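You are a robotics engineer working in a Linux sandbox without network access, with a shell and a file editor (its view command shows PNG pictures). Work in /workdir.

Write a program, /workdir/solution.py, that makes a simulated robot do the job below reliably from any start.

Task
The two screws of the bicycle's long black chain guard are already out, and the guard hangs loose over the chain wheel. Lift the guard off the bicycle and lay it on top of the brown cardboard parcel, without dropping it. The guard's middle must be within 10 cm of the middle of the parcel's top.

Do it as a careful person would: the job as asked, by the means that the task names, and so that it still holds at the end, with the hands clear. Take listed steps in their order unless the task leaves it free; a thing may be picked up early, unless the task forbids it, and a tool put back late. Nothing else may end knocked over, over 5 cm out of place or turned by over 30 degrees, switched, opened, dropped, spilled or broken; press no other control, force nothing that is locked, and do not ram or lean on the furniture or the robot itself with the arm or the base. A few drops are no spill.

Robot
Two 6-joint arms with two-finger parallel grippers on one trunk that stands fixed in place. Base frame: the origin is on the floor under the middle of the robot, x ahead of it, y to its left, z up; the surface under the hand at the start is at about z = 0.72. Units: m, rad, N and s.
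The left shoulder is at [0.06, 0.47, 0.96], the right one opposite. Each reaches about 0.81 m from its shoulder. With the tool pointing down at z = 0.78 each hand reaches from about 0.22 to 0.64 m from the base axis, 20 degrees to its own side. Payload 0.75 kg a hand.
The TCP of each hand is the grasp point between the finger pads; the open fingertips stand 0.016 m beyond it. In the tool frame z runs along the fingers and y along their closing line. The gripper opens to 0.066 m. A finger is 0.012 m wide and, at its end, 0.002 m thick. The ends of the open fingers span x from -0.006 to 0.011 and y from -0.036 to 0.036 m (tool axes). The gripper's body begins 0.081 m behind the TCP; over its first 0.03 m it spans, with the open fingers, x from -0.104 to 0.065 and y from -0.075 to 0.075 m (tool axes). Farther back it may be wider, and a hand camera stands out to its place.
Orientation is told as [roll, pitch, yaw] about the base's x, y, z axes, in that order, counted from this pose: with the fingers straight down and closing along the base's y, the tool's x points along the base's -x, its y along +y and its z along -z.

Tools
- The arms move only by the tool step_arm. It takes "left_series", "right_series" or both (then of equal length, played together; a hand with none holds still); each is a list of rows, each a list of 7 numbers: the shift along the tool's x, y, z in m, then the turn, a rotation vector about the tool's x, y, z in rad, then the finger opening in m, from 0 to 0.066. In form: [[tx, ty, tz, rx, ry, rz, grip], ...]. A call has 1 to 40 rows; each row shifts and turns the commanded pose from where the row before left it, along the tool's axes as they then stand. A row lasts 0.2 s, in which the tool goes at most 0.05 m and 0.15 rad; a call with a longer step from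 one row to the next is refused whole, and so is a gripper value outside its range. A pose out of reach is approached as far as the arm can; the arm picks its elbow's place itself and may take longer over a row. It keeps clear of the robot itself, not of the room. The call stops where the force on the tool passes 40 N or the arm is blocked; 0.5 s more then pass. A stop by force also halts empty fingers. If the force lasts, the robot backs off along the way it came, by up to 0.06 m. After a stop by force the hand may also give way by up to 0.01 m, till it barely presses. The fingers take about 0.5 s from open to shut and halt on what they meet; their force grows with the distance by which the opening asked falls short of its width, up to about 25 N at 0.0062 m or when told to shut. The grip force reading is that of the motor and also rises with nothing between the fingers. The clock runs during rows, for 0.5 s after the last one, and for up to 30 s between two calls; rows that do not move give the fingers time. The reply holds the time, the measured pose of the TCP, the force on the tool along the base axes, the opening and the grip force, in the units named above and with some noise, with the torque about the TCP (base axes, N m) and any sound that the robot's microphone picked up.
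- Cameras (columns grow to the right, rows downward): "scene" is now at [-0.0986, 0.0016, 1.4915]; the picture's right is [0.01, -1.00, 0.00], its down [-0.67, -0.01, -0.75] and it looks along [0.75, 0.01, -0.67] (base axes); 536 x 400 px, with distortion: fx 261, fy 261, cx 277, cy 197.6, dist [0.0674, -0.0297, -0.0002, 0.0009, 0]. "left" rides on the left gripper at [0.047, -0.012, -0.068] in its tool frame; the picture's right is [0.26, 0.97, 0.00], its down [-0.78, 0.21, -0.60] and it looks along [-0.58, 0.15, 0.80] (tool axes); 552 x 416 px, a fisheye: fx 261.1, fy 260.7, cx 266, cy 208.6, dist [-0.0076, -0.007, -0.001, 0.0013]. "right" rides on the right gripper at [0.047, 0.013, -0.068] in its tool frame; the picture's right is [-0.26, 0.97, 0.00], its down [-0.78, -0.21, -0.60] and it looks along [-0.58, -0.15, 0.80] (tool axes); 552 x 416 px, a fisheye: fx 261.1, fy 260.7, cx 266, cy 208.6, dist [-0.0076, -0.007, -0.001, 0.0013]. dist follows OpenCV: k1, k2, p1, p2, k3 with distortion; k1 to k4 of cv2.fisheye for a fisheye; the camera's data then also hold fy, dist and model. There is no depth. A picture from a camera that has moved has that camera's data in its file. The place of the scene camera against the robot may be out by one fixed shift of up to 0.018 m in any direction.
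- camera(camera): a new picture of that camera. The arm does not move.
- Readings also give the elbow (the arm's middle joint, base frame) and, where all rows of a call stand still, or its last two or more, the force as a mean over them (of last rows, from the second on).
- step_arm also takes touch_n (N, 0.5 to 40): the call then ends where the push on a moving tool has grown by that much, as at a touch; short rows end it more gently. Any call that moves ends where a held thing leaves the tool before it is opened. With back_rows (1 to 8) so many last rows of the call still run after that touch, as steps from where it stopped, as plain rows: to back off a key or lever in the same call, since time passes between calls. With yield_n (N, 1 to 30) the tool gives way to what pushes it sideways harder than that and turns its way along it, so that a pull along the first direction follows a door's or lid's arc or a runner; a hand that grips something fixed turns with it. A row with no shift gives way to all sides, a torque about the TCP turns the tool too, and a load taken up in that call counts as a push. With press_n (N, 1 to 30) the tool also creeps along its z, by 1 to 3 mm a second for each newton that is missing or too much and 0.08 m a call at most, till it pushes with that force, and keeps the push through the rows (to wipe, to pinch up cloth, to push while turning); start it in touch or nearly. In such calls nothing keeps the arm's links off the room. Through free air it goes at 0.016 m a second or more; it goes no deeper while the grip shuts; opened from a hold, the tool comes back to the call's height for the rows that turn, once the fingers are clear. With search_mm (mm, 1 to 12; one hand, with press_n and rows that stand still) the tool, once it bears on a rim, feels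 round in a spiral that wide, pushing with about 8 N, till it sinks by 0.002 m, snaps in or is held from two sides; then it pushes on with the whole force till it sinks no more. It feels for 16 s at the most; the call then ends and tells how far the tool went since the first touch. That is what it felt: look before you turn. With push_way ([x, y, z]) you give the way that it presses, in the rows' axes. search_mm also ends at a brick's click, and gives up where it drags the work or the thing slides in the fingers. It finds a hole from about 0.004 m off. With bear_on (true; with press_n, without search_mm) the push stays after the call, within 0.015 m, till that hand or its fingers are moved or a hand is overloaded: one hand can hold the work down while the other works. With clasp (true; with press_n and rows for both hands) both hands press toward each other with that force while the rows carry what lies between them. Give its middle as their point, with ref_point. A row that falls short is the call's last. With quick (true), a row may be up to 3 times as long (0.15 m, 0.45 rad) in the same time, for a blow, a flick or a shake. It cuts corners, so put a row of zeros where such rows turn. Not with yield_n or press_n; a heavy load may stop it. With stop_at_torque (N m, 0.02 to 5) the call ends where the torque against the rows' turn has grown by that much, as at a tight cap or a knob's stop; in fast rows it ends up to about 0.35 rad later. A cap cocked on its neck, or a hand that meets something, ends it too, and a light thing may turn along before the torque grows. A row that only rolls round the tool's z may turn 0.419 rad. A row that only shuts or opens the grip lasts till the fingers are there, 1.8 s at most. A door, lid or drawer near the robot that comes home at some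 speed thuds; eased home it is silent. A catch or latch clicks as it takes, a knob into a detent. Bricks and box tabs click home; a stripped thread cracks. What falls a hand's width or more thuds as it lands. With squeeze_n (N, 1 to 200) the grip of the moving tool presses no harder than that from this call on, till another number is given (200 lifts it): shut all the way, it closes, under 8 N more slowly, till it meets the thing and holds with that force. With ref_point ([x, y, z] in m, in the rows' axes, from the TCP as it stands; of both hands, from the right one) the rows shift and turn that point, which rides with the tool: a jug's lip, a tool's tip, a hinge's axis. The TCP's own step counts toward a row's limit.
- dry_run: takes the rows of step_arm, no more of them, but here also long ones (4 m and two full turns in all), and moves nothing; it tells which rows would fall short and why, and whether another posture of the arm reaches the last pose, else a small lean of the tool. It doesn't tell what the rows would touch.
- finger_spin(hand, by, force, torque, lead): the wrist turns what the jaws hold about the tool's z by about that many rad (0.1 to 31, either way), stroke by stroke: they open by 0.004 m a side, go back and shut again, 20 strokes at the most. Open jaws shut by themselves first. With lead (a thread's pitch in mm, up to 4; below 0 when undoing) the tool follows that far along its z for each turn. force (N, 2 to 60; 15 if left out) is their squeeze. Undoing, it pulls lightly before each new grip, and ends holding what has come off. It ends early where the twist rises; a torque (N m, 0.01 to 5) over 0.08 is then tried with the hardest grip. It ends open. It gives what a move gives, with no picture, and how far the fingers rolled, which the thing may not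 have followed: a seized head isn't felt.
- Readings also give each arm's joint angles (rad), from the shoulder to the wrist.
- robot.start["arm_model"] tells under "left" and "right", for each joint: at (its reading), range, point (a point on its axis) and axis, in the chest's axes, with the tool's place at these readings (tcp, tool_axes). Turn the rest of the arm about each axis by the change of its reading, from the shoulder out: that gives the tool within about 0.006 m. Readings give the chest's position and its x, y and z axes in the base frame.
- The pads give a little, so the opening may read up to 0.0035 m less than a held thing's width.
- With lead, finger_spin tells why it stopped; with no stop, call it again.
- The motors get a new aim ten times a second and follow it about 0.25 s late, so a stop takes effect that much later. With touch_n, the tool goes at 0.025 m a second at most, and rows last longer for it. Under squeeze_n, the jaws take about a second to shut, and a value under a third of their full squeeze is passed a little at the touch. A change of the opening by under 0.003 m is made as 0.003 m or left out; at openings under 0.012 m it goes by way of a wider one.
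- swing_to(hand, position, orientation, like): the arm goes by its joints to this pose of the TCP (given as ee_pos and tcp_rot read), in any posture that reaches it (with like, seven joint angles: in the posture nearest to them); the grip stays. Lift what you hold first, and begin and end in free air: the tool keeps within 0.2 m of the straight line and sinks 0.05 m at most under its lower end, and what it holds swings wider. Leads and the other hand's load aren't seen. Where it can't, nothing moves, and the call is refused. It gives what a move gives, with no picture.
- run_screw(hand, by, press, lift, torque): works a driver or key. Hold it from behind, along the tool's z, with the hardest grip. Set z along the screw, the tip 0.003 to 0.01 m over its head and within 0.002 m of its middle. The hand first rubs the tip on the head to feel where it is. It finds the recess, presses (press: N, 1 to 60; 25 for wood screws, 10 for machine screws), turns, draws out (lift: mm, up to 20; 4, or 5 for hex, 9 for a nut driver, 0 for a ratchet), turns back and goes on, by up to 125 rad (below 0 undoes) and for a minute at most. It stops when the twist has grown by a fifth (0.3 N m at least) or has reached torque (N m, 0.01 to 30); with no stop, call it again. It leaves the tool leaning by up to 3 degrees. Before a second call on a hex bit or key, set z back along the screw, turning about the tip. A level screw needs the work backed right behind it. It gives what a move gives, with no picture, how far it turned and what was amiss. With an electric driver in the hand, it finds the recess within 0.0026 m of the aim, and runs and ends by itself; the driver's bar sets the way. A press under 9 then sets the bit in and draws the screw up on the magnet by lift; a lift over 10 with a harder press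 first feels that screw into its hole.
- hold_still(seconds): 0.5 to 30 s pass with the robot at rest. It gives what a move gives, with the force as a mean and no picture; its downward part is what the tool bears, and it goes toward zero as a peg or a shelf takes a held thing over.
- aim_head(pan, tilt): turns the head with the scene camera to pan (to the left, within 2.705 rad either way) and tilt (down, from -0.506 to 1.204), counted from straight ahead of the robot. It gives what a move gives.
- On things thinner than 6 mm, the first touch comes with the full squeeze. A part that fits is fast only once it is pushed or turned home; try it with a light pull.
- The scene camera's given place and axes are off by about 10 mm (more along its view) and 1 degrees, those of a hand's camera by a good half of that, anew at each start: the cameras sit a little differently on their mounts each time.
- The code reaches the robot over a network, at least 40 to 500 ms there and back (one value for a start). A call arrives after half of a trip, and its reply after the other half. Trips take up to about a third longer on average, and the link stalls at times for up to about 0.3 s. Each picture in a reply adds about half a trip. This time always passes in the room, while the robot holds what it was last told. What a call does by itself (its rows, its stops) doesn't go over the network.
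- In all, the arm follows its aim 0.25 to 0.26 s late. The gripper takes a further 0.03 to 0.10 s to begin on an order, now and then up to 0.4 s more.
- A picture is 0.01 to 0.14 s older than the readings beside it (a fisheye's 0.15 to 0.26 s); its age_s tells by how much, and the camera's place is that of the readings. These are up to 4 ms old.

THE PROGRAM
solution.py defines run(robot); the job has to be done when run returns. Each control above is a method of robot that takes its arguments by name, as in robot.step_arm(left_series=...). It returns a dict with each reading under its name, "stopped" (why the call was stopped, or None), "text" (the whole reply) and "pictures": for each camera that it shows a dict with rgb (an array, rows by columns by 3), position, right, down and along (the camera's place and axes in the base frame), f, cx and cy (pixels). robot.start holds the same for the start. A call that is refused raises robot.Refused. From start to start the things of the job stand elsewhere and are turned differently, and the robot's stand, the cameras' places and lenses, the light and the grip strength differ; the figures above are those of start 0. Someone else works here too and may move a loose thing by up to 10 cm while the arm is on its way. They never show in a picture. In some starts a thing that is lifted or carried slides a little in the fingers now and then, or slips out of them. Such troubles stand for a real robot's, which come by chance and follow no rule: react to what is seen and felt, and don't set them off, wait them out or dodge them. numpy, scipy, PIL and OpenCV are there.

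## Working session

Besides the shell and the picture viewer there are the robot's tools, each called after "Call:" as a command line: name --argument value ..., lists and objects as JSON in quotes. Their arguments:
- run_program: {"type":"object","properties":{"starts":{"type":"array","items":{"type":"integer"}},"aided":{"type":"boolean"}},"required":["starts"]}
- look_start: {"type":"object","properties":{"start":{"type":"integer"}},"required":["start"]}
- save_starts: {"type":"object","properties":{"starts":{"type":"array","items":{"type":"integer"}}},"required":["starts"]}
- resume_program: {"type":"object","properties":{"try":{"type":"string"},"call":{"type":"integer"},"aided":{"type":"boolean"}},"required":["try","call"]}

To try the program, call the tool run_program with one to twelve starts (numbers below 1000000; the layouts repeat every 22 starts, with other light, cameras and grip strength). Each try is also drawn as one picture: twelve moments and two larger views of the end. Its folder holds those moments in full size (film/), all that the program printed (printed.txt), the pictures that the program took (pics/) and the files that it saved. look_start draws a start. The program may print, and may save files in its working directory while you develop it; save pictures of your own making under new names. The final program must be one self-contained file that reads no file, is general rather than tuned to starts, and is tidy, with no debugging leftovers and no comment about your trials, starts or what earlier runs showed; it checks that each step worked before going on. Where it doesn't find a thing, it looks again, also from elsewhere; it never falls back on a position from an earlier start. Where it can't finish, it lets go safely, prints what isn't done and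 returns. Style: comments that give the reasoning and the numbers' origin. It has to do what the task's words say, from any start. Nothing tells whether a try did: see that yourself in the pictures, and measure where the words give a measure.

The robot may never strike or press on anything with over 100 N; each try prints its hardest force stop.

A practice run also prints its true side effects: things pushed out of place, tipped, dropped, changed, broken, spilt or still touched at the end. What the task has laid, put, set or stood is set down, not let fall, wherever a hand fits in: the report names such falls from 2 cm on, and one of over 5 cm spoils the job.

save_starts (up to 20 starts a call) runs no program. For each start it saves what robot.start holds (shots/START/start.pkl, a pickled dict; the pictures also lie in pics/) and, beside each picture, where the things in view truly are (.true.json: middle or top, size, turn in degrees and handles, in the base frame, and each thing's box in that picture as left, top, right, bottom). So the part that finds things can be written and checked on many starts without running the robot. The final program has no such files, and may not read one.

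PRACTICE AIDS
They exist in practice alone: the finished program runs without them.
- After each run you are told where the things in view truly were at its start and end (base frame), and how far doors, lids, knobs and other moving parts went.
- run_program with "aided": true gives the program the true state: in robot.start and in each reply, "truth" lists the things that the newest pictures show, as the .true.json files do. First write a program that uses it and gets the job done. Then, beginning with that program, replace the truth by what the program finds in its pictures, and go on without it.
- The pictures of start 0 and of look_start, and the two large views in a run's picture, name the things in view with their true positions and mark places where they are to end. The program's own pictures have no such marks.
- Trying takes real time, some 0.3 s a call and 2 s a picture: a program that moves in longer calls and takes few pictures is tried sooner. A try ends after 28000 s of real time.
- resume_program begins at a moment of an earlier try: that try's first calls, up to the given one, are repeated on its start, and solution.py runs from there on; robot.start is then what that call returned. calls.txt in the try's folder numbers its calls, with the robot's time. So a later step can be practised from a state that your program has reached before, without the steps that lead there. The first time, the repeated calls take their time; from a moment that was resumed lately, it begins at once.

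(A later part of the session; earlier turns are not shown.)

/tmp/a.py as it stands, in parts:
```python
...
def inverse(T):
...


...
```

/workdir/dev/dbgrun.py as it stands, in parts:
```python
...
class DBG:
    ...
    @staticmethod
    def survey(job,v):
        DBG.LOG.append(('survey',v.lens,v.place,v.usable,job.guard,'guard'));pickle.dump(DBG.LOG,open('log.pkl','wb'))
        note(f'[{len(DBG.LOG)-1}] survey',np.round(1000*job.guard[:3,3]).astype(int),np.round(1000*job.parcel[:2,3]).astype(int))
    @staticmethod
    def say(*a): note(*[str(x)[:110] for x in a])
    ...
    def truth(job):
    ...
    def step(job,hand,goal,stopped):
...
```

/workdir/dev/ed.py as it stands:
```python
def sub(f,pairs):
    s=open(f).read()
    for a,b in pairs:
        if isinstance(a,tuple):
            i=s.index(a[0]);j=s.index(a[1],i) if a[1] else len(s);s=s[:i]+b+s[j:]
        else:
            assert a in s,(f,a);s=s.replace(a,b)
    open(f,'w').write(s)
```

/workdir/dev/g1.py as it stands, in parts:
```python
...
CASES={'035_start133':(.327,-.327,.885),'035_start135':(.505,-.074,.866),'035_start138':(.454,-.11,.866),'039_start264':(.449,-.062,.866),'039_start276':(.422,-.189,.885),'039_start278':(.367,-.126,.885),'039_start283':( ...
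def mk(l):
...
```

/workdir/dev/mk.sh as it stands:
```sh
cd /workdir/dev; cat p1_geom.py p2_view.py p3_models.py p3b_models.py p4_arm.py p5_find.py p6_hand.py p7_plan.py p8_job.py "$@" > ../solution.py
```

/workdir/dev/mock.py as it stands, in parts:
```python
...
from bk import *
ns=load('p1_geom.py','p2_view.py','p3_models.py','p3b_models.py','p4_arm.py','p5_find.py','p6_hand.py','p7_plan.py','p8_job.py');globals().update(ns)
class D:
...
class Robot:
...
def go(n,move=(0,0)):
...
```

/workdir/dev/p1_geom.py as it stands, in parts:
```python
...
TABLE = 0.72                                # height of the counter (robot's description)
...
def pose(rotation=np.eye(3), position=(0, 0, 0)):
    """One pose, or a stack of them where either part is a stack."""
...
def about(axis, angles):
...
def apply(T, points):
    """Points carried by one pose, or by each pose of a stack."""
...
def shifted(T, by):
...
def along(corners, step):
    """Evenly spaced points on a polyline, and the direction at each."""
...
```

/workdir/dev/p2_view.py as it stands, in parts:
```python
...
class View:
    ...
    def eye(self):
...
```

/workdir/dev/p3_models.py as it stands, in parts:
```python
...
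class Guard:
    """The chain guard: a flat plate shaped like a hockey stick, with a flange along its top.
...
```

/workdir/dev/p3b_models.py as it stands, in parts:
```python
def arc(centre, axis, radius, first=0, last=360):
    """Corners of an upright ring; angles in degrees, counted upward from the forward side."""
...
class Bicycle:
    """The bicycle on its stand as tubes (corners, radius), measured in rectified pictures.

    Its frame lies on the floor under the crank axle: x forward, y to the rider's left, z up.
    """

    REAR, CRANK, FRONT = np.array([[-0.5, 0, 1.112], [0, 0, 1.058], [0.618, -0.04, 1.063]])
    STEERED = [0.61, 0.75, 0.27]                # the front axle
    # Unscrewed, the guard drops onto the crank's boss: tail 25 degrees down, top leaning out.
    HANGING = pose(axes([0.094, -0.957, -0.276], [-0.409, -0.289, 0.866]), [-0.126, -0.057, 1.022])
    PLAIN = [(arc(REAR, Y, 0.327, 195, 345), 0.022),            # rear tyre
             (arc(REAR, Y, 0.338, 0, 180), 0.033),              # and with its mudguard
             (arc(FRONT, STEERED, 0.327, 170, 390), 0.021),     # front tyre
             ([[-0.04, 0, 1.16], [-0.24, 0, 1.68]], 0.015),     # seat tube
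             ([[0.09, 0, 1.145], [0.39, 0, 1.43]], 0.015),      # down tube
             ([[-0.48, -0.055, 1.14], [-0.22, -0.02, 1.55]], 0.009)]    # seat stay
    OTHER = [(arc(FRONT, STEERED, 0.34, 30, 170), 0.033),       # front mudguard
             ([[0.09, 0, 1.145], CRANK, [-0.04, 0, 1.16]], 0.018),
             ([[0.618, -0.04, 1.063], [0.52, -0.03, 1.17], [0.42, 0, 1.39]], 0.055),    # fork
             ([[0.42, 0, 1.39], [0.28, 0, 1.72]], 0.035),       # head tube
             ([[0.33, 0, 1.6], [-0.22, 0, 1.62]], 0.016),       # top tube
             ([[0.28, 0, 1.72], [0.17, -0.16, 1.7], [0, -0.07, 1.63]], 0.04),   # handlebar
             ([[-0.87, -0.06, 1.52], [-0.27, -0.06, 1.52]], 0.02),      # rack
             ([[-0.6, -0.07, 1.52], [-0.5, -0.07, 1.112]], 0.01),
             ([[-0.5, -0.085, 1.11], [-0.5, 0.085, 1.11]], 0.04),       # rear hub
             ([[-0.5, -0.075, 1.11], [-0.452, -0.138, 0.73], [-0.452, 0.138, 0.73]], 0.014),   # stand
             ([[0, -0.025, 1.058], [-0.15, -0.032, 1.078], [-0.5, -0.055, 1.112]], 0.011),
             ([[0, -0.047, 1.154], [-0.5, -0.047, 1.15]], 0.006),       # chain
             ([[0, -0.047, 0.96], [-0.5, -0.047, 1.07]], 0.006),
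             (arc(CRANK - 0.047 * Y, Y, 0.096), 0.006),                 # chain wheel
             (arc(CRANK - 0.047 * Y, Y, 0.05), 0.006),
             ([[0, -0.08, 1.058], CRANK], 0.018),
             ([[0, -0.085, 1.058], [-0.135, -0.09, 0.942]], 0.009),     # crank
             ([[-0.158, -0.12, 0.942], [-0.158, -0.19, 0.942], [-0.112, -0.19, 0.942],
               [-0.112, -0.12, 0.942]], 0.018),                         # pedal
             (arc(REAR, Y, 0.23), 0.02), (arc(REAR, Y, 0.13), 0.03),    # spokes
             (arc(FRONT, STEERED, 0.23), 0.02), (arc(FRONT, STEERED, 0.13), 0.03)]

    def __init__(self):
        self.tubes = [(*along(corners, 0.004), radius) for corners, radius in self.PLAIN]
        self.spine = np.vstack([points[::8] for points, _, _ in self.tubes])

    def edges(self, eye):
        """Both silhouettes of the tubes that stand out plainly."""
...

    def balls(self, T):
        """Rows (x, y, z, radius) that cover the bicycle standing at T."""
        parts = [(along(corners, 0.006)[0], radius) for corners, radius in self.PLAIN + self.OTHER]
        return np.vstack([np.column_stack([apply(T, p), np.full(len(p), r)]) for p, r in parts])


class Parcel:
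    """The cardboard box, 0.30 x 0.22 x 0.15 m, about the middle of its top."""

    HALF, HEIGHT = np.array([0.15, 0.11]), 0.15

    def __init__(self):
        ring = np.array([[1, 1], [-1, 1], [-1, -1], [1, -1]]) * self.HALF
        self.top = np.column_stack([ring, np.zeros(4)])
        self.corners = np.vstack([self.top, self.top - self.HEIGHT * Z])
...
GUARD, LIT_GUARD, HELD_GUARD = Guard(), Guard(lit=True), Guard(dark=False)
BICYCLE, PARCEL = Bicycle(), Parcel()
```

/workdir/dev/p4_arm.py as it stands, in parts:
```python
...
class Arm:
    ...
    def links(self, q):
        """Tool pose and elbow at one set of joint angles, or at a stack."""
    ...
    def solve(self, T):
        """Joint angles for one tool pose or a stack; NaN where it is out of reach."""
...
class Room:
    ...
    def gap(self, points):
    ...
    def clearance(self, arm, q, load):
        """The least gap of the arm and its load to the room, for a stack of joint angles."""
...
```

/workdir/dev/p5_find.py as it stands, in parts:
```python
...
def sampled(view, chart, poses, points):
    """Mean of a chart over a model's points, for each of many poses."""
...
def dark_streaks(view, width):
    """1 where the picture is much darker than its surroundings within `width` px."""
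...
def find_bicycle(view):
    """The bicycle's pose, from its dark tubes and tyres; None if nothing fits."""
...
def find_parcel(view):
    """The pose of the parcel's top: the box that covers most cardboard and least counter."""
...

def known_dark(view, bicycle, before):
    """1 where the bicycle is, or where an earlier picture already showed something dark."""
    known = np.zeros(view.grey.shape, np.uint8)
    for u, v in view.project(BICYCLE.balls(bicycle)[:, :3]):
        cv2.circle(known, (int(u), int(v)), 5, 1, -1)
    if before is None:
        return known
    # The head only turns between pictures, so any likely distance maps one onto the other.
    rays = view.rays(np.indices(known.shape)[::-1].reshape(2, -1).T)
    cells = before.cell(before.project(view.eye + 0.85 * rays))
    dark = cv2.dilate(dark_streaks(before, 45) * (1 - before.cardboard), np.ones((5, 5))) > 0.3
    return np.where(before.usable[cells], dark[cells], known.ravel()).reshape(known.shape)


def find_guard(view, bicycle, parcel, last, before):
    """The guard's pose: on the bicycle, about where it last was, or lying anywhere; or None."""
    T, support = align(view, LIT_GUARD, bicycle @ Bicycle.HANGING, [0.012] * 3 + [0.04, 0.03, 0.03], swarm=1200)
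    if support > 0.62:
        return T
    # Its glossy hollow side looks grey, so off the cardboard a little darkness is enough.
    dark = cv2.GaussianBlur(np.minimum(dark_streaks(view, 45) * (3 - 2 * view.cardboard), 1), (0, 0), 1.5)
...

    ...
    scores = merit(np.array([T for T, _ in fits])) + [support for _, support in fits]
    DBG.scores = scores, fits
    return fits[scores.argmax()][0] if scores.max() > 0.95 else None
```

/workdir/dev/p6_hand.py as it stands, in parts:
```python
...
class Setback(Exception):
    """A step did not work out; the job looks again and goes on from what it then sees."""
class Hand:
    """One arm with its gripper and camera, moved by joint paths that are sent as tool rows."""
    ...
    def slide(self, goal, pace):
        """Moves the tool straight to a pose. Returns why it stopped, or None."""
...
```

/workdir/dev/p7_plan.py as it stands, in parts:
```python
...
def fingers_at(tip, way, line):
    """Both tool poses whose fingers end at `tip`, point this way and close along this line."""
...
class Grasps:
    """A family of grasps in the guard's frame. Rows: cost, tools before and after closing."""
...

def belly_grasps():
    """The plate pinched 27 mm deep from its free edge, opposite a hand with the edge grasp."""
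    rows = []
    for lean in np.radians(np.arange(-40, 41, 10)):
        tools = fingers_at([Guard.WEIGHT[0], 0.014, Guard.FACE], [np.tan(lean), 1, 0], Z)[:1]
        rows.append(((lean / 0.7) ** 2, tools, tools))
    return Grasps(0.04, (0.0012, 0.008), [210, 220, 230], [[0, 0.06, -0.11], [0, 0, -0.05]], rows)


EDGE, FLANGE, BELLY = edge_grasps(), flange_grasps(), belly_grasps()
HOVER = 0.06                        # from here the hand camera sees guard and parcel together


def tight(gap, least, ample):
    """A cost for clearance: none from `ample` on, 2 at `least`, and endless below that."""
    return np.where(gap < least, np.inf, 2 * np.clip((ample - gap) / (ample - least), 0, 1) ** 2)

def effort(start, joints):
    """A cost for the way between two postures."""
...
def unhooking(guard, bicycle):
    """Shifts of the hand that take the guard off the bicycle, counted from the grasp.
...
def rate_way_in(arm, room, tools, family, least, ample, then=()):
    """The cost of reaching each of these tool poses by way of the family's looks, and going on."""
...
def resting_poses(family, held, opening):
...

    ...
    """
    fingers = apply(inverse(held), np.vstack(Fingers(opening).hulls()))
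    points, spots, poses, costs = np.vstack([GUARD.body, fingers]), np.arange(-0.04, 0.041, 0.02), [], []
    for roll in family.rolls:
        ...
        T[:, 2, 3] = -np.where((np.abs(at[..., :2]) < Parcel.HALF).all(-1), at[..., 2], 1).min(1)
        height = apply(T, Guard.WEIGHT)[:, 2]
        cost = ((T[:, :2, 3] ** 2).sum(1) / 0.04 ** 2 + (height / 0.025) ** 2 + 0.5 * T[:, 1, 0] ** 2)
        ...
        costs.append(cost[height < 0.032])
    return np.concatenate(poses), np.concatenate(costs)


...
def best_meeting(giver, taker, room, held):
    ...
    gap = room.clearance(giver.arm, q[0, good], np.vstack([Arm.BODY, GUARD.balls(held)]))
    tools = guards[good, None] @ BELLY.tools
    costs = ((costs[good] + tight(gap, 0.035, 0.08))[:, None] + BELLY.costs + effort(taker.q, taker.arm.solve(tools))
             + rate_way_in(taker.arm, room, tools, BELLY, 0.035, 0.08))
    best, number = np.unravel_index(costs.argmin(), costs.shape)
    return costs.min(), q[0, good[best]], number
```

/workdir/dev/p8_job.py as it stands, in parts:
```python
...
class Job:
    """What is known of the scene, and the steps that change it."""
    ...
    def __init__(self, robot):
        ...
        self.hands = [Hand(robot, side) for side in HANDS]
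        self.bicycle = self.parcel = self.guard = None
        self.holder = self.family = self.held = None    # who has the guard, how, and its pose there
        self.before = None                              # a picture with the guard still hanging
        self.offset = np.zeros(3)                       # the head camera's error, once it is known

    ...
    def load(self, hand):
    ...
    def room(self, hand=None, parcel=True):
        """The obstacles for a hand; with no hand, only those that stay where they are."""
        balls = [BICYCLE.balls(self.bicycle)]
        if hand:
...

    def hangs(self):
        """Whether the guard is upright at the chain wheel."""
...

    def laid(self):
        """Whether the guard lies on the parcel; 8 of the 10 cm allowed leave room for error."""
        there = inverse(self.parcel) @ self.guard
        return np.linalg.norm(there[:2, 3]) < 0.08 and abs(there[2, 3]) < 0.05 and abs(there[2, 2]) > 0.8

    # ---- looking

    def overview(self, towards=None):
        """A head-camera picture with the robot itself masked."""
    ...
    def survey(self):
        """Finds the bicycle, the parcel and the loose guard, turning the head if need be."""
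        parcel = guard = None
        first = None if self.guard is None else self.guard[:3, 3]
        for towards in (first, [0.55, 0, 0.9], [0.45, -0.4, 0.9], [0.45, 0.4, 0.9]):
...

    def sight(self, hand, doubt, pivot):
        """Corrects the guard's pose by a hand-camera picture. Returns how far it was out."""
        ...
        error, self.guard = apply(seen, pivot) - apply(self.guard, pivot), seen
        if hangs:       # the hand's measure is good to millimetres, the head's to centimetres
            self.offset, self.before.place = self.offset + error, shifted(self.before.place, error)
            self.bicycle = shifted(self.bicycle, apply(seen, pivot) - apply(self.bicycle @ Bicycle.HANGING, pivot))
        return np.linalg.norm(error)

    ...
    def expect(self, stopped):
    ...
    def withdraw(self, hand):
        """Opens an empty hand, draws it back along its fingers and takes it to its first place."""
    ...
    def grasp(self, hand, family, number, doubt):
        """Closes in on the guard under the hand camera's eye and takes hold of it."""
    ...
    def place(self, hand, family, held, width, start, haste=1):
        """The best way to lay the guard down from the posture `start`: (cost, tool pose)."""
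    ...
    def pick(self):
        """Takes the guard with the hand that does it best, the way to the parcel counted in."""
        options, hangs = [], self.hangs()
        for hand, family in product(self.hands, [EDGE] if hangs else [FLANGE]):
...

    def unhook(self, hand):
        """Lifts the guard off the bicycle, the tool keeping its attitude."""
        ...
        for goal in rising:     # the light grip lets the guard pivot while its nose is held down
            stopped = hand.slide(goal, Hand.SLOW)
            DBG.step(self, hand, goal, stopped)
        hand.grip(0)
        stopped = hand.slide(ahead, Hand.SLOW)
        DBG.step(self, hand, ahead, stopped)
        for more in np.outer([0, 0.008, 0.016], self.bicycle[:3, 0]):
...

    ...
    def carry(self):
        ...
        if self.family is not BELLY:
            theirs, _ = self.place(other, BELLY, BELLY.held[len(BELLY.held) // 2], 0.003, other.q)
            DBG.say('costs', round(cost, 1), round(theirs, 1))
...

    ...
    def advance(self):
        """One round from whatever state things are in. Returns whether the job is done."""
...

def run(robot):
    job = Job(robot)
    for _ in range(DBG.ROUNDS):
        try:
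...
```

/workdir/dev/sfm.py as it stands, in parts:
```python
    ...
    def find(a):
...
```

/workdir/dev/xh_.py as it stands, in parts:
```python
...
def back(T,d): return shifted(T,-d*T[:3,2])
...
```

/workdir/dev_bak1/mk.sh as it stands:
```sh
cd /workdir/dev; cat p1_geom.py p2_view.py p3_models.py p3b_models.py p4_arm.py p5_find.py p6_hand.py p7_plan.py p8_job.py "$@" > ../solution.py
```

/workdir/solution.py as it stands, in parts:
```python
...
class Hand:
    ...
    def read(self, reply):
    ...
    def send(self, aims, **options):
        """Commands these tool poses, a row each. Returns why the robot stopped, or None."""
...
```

```bash
cd /workdir/dev; cat > /tmp/e.py <<'EOF'
import sys; sys.path.insert(0,'/workdir/dev')
from ed import sub
sub('p3b_models.py',[
(("             ([[0, -0.085, 1.058], [-0.135","             (arc(REAR, Y, 0.23)"),""),
("    PLAIN = [","    PEDAL = np.radians(221)                     # where the crank then points: back and down\n    PLAIN = ["),
(("    def balls(self, T):","class Parcel"),'''    def crank(self, angle):
        """The right crank, 0.178 m long, and its pedal, which hangs level."""
        end = self.CRANK + 0.178 * np.array([np.cos(angle), 0, np.sin(angle)])
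        return [([self.CRANK - 0.085 * Y, end - 0.09 * Y], 0.009),
                (end + [[-0.023, -0.12, 0], [-0.023, -0.19, 0], [0.023, -0.19, 0], [0.023, -0.12, 0]], 0.018)]

    def balls(self, T, crank=None):
        """Rows (x, y, z, radius) that cover the bicycle standing at T."""
        tubes = self.PLAIN + self.OTHER + ([] if crank is None else self.crank(crank))
        parts = [(along(corners, 0.006)[0], radius) for corners, radius in tubes]
        return np.vstack([np.column_stack([apply(T, p), np.full(len(p), r)]) for p, r in parts])


''')])
sub('p5_find.py',[
("def known_dark(view, bicycle, before):","def known_dark(view, bicycle, before=None):"),
("def find_guard(view,",'''def find_crank(view, bicycle, last):
    """The crank's angle: where a dark arm and pedal show that the frame does not account for."""
    chart = cv2.GaussianBlur(dark_streaks(view, 27), (0, 0), 2)
    chart[(known_dark(view, bicycle) > 0) | (view.usable == 0)] = 0.3
    turns = np.radians(np.arange(-90, 91, 3))
    merits = [sum(sampled(view, chart, bicycle[None], along(corners, 0.01)[0][-10:])[0]
                  for corners, _ in BICYCLE.crank(last + by)) for by in turns]
    return last + turns[np.argmax(merits - 0.3 * np.abs(turns))]


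def find_guard(view,'''),
('''"""The guard's pose: on the bicycle, about where it last was, or lying anywhere; or None."""''',
'''"""The guard on the bicycle, about where it last was, or lying anywhere: (score, pose).

    The score adds darkness and edges, up to 1 each; other things get some 1.2 at best.
    """'''),
("    if support > 0.62:\n        return T\n","    if support > 0.62:\n        return 2, T\n"),
(("    DBG.scores = scores",None),"    return scores.max(), fits[scores.argmax()][0]\n"),
])
sub('p8_job.py',[
("        self.bicycle = self.parcel = self.guard = None\n","        self.bicycle = self.parcel = self.guard = None\n        self.crank = Bicycle.PEDAL\n"),
("BICYCLE.balls(self.bicycle)]","BICYCLE.balls(self.bicycle, self.crank)]"),
(("        parcel = guard = None\n","    def sight("),'''        parcel, found = None, []
        first = None if self.guard is None else self.guard[:3, 3]
        for towards in (first, [0.55, 0, 0.9], [0.45, -0.4, 0.9], [0.45, 0.4, 0.9]):
            view = self.overview(None if towards is None else np.array(towards))
            if self.bicycle is None:
                self.bicycle = find_bicycle(view)
            parcel = find_parcel(view) if parcel is None else parcel
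            if self.bicycle is not None and parcel is not None:
                found.append((*find_guard(view, self.bicycle, parcel, self.guard, self.before), view))
                if found[-1][0] > 1.38:
                    break
        score, guard, view = max(found, key=lambda find: find[0], default=(0, None, None))
        if score < 1.15:
            raise Setback("the bicycle, the parcel or the guard is not to be seen")
        self.parcel, self.guard = parcel, guard
        if not self.hangs():        # a falling guard can turn the crank
            self.crank = find_crank(view, self.bicycle, self.crank)
        elif self.before is None:
            self.before = view
        DBG.survey(self, view, score)

'''),
(("        there = inverse(self.parcel) @ self.guard\n","    # ---- looking"),'''        there, eye = inverse(self.parcel) @ self.guard, apply(inverse(self.parcel), self.HEAD)
        # The head is least sure of distance, so the middle is taken 1 cm above the top instead.
        middle = eye + (there[:3, 3] - eye) * (0.01 - eye[2]) / (there[2, 3] - eye[2])
        return np.linalg.norm(middle[:2]) < 0.08 and abs(there[2, 3]) < 0.045 and abs(there[2, 2]) > 0.8

'''),
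])
sub('dbgrun.py',[("def survey(job,v):","def survey(job,v,score):"),("np.round(1000*job.parcel[:2,3]).astype(int))","np.round(1000*job.parcel[:2,3]).astype(int),f's{score:.2f} z{job.guard[2,2]:.2f} cr{np.degrees(job.crank):.0f}')")])
EOF
python3 /tmp/e.py; cat > c1.py <<'EOF'
from g1 import *
for k in CASES:
    if isinstance(k,int): v=Job(Robot(k)).overview();B=find_bicycle(v)
    else:
        L=[l for l in pickle.load(open(f'../runs/{k}/log.pkl','rb')) if l[0]=='survey'];b=mk(L[0]);v=mk(L[1]);B=shifted(find_bicycle(b),v.eye-v.lens['position'])
    print(k,round(np.degrees(find_crank(v,B,Bicycle.PEDAL))),end=' | ')
t=truth(8);print(t['pedal crank'],t['right pedal'])
EOF
OMP_NUM_THREADS=1 python3 c1.py; python3 mock.py 8 30 206
```

```text
035_start133 215 | 035_start135 224 | 035_start138 224 | 039_start264 221 | 039_start276 218 | 039_start278 218 | 039_start283 221 | 8 275 | 30 278 | 206 272 | 228 275 | 250 230 | {'name': 'pedal crank', 'centre': [0.493, -0.494, 1.058], 'handles': [[0.387, -0.407, 0.88]], 'moves': 'turns', 'axis': [0.71, -0.71, 0.0], 'pivot': [0.502, -0.503, 1.058], 'now': -54.6, 'shut_open': [0.0, 360.0], 'box': [242, 103, 294, 210]} {'name': 'right pedal', 'centre': [0.387, -0.407, 0.88], 'moves': 'turns', 'axis': [0.71, -0.71, 0.0], 'pivot': [0.493, -0.513, 0.881], 'now': 56.1, 'shut_open': [0.0, 360.0], 'box': [258, 221, 277, 235]}
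8: pick right 79 [3.2] | costs 4.0 inf | place c4.0 off40 roll180 | SETBACK there is no free way for the arm rows 69 92s
30: pick right 96 [2.4] | costs 2.7 inf | place c2.7 off20 roll180 | SETBACK there is no free way for the arm rows 57 65s
206: pick right 76 [2.5] | costs 3.4 inf | place c3.4 off40 roll180 | SETBACK there is no free way for the arm rows 57 67s
```

```bash
cd /workdir/dev; cat > l8.py <<'EOF'
from mock import *
np.set_printoptions(precision=2,suppress=True,linewidth=200)
fw=ns['find_way']
def f(arm,room,load,a,b,m):
    t=time.time();r=fw(arm,room,load,a,b,m);L=np.linspace(a,b,12)
    print('\n way',m,r is not None,f'{time.time()-t:.0f}s',a,b,(1000*room.clearance(arm,L,load)).astype(int))
    if r is None:
        for q in (a,L[3],b):
            c,rad=arm.balls(q,load);g=room.gap(c)-rad;i=g.argmin();print('   ',i,len(load),c[i],apply(inverse(J.bicycle),c[i]),g[i].round(3))
        raise SystemExit
    return r
ns['find_way']=f
J0=ns['Job']
def mkjob(rb):
    global J;J=J0(rb);return J
ns['Job']=mkjob
go(int(sys.argv[1]))
EOF
OMP_NUM_THREADS=1 python3 l8.py 8 & OMP_NUM_THREADS=1 python3 l8.py 30 > /tmp/b.txt; wait; cat /tmp/b.txt
```

```text
8: pick right 79 [3.2] | 
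 way 0.033 True 1s [ 0.   -0.34  1.59 -0.    1.9  -0.  ] [ 0.1  -0.26  2.04  0.09  1.16  2.53] [61 63 57 39 23 15 16 23 14 10 10 13]
costs 4.0 inf | place c4.0 off40 roll180 | 
 way 0.033 False 26s [ 0.13 -0.12  2.1   0.09  0.96  2.55] [ 0.66  0.5   1.22 -0.11  1.24 -2.62] [  2 -20 -18 -21 -18  10 -15 -18  32  14  -9  21]
    14 94 [ 0.41 -0.46  1.04] [ 0.04 -0.08  1.04] 0.002
    19 94 [ 0.47 -0.43  1.08] [-0.02 -0.06  1.08] -0.021
    22 94 [ 0.76 -0.12  0.96] [-0.45 -0.08  0.96] 0.022
30: pick right 96 [2.4] | 
 way 0.033 True 0s [ 0.   -0.34  1.59  0.    1.9  -0.  ] [ 0.1  -0.27  2.04  0.08  1.2  -0.61] [61 63 63 61 53 45 39 28 18 12 12 15]
costs 2.7 inf | place c2.7 off20 roll180 | 
 way 0.033 False 17s [ 0.12 -0.15  2.12  0.08  0.99 -0.6 ] [ 0.64  0.46  1.28 -0.1   1.22  0.49] [  7  -4 -25 -17   4  13   9  10  14  13  13  16]
    10 94 [ 0.4  -0.47  1.04] [ 0.05 -0.08  1.04] 0.007
    10 94 [ 0.44 -0.42  1.05] [-0.01 -0.09  1.05] -0.018
    58 94 [ 0.79 -0.13  0.96] [-0.46 -0.04  0.96] 0.017
```

```bash
cd /workdir/dev; python3 - <<'EOF'
from ed import sub
sub('l8.py',[("        raise SystemExit\n","""        A,Bq=arm.links(a)[0],arm.links(b)[0];aw=-J.bicycle[:3,1]
        for T in (A,Bq):
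          for d in (aw,aw+Z,Z):
            q=arm.solve(shifted(T,np.outer(np.arange(0,.13,.02),d)));c,rad=arm.balls(np.nan_to_num(q),load);g=room.gap(c)-rad
            print('   ',(1000*np.nan_to_num(room.clearance(arm,q,load),neginf=-.099)).astype(int),(1000*g.min(1)).astype(int),g.argmin(1))
        raise SystemExit
""")])
EOF
OMP_NUM_THREADS=1 python3 l8.py 8 | tail -6 & OMP_NUM_THREADS=1 python3 l8.py 30 | tail -6 > /tmp/b.txt; wait; cat /tmp/b.txt
```

```text
    [  2   0  -1  16  23  23 -99] [ 2  0 -1 16 23 23 35] [14 48 48 48 89 89 20]
    [  2   0   1  19  39  59 -99] [ 2  0  1 19 39 59 35] [14 48 48 48 48 49 20]
    [ 2  2  0  2  0  0 -9] [ 2  2  0  2  0  0 -9] [14 14 48 89 49 89 49]
    [21 10  2  6 20 38 54] [21 10  2  6 20 38 54] [22 60 60 58 58 58 55]
    [21 10  7 18 37 58 51] [21 10  7 18 37 58 80] [22 60 21 58 58 58 58]
    [21 22 23 22 11 -2  3] [21 22 23 22 11 -2  3] [22 22 22 60 21 58 57]
    [ 7 -6  0 19 19 20 20] [ 7 -6  0 19 19 20 20] [10 48 48 89 89 89 49]
    [ 7 -4  4 23 43 63 63] [ 7 -4  4 23 43 63 83] [10 48 48 48 49 49 49]
    [ 7  7  4  5  4  3 -8] [ 7  7  4  5  4  3 -8] [10 10 48 47 89 89 49]
    [16 17  5  2 11 27 46] [16 17  5  2 11 27 46] [58 22 60 21 58 58 58]
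    [16 18  7 11 27 47 63] [16 18  7 11 27 47 69] [58 60 60 58 58 58 58]
    [16  8  8 14 10 -7 -5] [16  8  8 14 10 -7 -5] [58 58 58 57 21 21 57]
```

```bash
cd /workdir/dev; cat > /tmp/e.py <<'EOF'
import sys; sys.path.insert(0,'/workdir/dev')
from ed import sub
sub('p3b_models.py',[
("0.014),   # stand\n","0.014),   # stand\n             ([[-0.49, -0.05, 1.03], [-0.46, -0.07, 0.78]], 0.025),     # nothing is to go behind it\n")])
sub('p5_find.py',[("merits - 0.3 * np.abs(turns)","merits - 0.15 * np.abs(turns)")])
sub('p7_plan.py',[
(("def belly_grasps():","EDGE, FLANGE, BELLY ="),'''def belly_grasps():
    """The plate pinched from its free edge, opposite a hand with the edge grasp.

    In mid-air the fingers go on square and 27 mm deep. Face up on the counter the plate is only
    30 mm above it: the hand has to dip 38 degrees, and gets 20 mm between its fingers.
    """
    rows, edge = [], np.array([Guard.WEIGHT[0], -0.013, Guard.FACE])
    for dip, depth, aside in ((0, 0.027, 0), (np.radians(38), 0.02, 0.006)):
        dipped = pose(about(X, -dip), edge) @ pose(position=aside * Z - edge)
        for lean in np.radians(np.arange(-40, 41, 10)):
            tools = fingers_at(edge + depth * Y, [np.tan(lean), 1, 0], Z)[:1]
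            rows.append(((lean / 0.7) ** 2 + dip, dipped @ tools, tools))
    return Grasps(0.04, (0.0012, 0.02), [210, 220, 230], [[0, 0.06, -0.11], [0, 0, -0.05]], rows)


'''),
("np.arange(-0.04, 0.041, 0.02), [], []","np.arange(-0.06, 0.061, 0.02), [], []"),
(("        height = apply(T, Guard.WEIGHT)[:, 2]","    return np.concatenate(poses)"),'''        weight, off = apply(T, Guard.WEIGHT), np.linalg.norm(T[:, :2, 3], axis=1)
        good = (off < 0.061) & (np.abs(weight) < [*Parcel.HALF - 0.04, 0.032]).all(1)
        poses.append(T[good])
        costs.append(((off / 0.04) ** 2 + (weight[:, 2] / 0.025) ** 2 + 0.5 * T[:, 1, 0] ** 2)[good])
'''),
(("    tools = guards[good, None] @ BELLY.tools","    best, number"),'''    square = np.abs(BELLY.tools[:, 2, 2]) < 0.01
    tools = guards[good, None] @ BELLY.tools[square]
    costs = ((costs[good] + tight(gap, 0.035, 0.08))[:, None] + BELLY.costs[square]
             + effort(taker.q, taker.arm.solve(tools)) + rate_way_in(taker.arm, room, tools, BELLY, 0.035, 0.08))
'''),
])
sub('p8_job.py',[
("BELLY.held[len(BELLY.held) // 2]","BELLY.held[BELLY.costs.argmin()]"),
(("        if hangs:       # the hand's measure","        return np.linalg.norm(error)"),'''        if hangs:       # the hand's measure is good to millimetres, the head's to centimetres
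            self.offset, self.before.place = self.offset + error, shifted(self.before.place, error)
            self.bicycle = shifted(self.bicycle, apply(seen, pivot) - apply(self.bicycle @ Bicycle.HANGING, pivot))
'''),
(("        options, hangs = [], self.hangs()","    def unhook("),'''        options, hangs, room = [], self.hangs(), self.room()
        out = unhooking(self.guard, self.bicycle) if hangs else [0.03 * Z]
        for hand, family in product(self.hands, [EDGE] if hangs else [FLANGE, BELLY]):
            tools = self.guard @ family.tools
            joints = hand.arm.solve(tools)
            costs = family.costs + 0.5 * effort(hand.q, joints) + rate_way_in(
                hand.arm, self.room(hand), tools, family, -0.008, 0.02, [shifted(tools, by) for by in out])
            if not hangs:       # the fingertips need room too; the head's centimetre is allowed for
                tips = room.gap(apply(tools, [[0.003, side * family.opening / 2, 0.017] for side in (1, -1)]))
                costs += tight(tips.min(1) + max(TABLE - apply(self.guard, GUARD.body)[:, 2].min(), 0), -0.008, 0.005)
            for wrist in (joints[:, 5] < 0, joints[:, 5] >= 0):     # how it is wound matters later
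                number = np.where(wrist, costs, np.inf).argmin()
                if wrist[number] and np.isfinite(costs[number]):
                    later, _ = self.place(hand, family, family.held[number], 0.03, joints[number])
                    options.append((costs[number] + 0.5 * min(later, 6), hand, family, number))
        if not options:
            raise Setback("no hand can get at the guard")
        _, hand, family, number = min(options, key=lambda option: option[0])
        DBG.say('pick', hand.side, 'EFB'[[EDGE, FLANGE, BELLY].index(family)], number, np.round([o[0] for o in options], 1))
        self.grasp(hand, family, number, self.ROUGH)
        if hangs:
            self.unhook(hand)
        else:
            self.lift(hand)

    def lift(self, hand):
        """Raises a guard that was lying: straight up, or aslant where that gains room."""
        self.expect(hand.slide(shifted(hand.tool, 0.03 * Z), Hand.SLOW))
        goals = shifted(hand.tool, [[x, y, 0.03] for x, y in product((0, -0.06, 0.06), repeat=2)])
        gaps = self.room(hand).clearance(hand.arm, hand.arm.solve(goals), self.load(hand))
        self.expect(hand.slide(goals[np.minimum(gaps, 0.035).argmax()], 2 * Hand.SLOW))

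'''),
])
EOF
python3 /tmp/e.py; OMP_NUM_THREADS=1 python3 c1.py | cut -c1-260; export OMP_NUM_THREADS=1;  python3 mock.py 8 30 206 > /tmp/a.txt & python3 mock.py 228 250; wait; cat /tmp/a.txt
```

```text
035_start133 215 | 035_start135 224 | 035_start138 224 | 039_start264 221 | 039_start276 218 | 039_start278 218 | 039_start283 221 | 8 275 | 30 278 | 206 272 | 228 275 | 250 278 | {'name': 'pedal crank', 'centre': [0.493, -0.494, 1.058], 'handles': [[0.387, -0
228: pick right F 28 [2.4 3.  4.8] | costs 2.9 inf | place c2.9 off28 roll180 | place c2.7 off28 roll180 | rows 160 15s
250: pick right F 93 [4.2 4.1 7.5] | costs 2.9 inf | place c2.9 off40 roll180 | place c2.9 off40 roll180 | rows 156 11s
8: pick right F 76 [3.4 4.  6. ] | costs 3.0 inf | place c3.0 off40 roll180 | place c2.9 off40 roll180 | rows 135 9s
30: pick right F 96 [2.8 3.3 5.6] | costs 3.1 inf | place c3.1 off40 roll180 | place c3.0 off40 roll180 | rows 135 11s
206: pick right F 76 [2.8 3.  7.3] | costs 3.4 inf | place c3.4 off40 roll180 | place c3.3 off40 roll180 | rows 137 10s
```

```bash
cd /workdir/dev; cat > /tmp/e.py <<'EOF'
import sys; sys.path.insert(0,'/workdir/dev')
from ed import sub
sub('p8_job.py',[
("            hand.slide(goal, Hand.SLOW)\n        hand.slide(shifted(hand.tool, 0.08 * Z), Hand.STEADY)\n","            stopped = hand.slide(goal, Hand.SLOW)\n            DBG.step(self, hand, goal, stopped)\n        hand.slide(shifted(hand.tool, 0.08 * Z), Hand.STEADY)\n        DBG.step(self, hand, hand.tool, None)\n"),
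(("\n\ndef run(robot):",None),'''
    def give_up(self):
        """Lowers a guard that is still held until it meets something, lets go and draws back."""
        hand, self.holder = self.holder, None
        if hand:
            hand.send(shifted(hand.aim, -np.outer(np.arange(0, hand.tool[2, 3] - TABLE, 0.01), Z)), touch_n=15)
            self.guard = hand.tool @ self.held
        for hand in self.hands:
            self.withdraw(hand)


def run(robot):
    job = Job(robot)
    for _ in range(DBG.ROUNDS):
        try:
            if job.advance():
                print("The guard lies on the parcel.")
                return
        except (Setback, robot.Refused) as why:
            print("Setback:", why)
            DBG.say("SETBACK", why)
    try:
        job.give_up()
    except (Setback, robot.Refused) as why:
        print("A hand stays where it is:", why)
    print("Not done: the guard was not seen lying on the parcel.")
''')])
EOF
python3 /tmp/e.py; sh mk.sh dbgrun.py; python3 -c "import ast;ast.parse(open('../solution.py').read())"; python3 -c "print([(s,s%22) for s in (290,293,295,303,294,316,338,300)])"
```

```text
[(290, 4), (293, 7), (295, 9), (303, 17), (294, 8), (316, 8), (338, 8), (300, 14)]
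```

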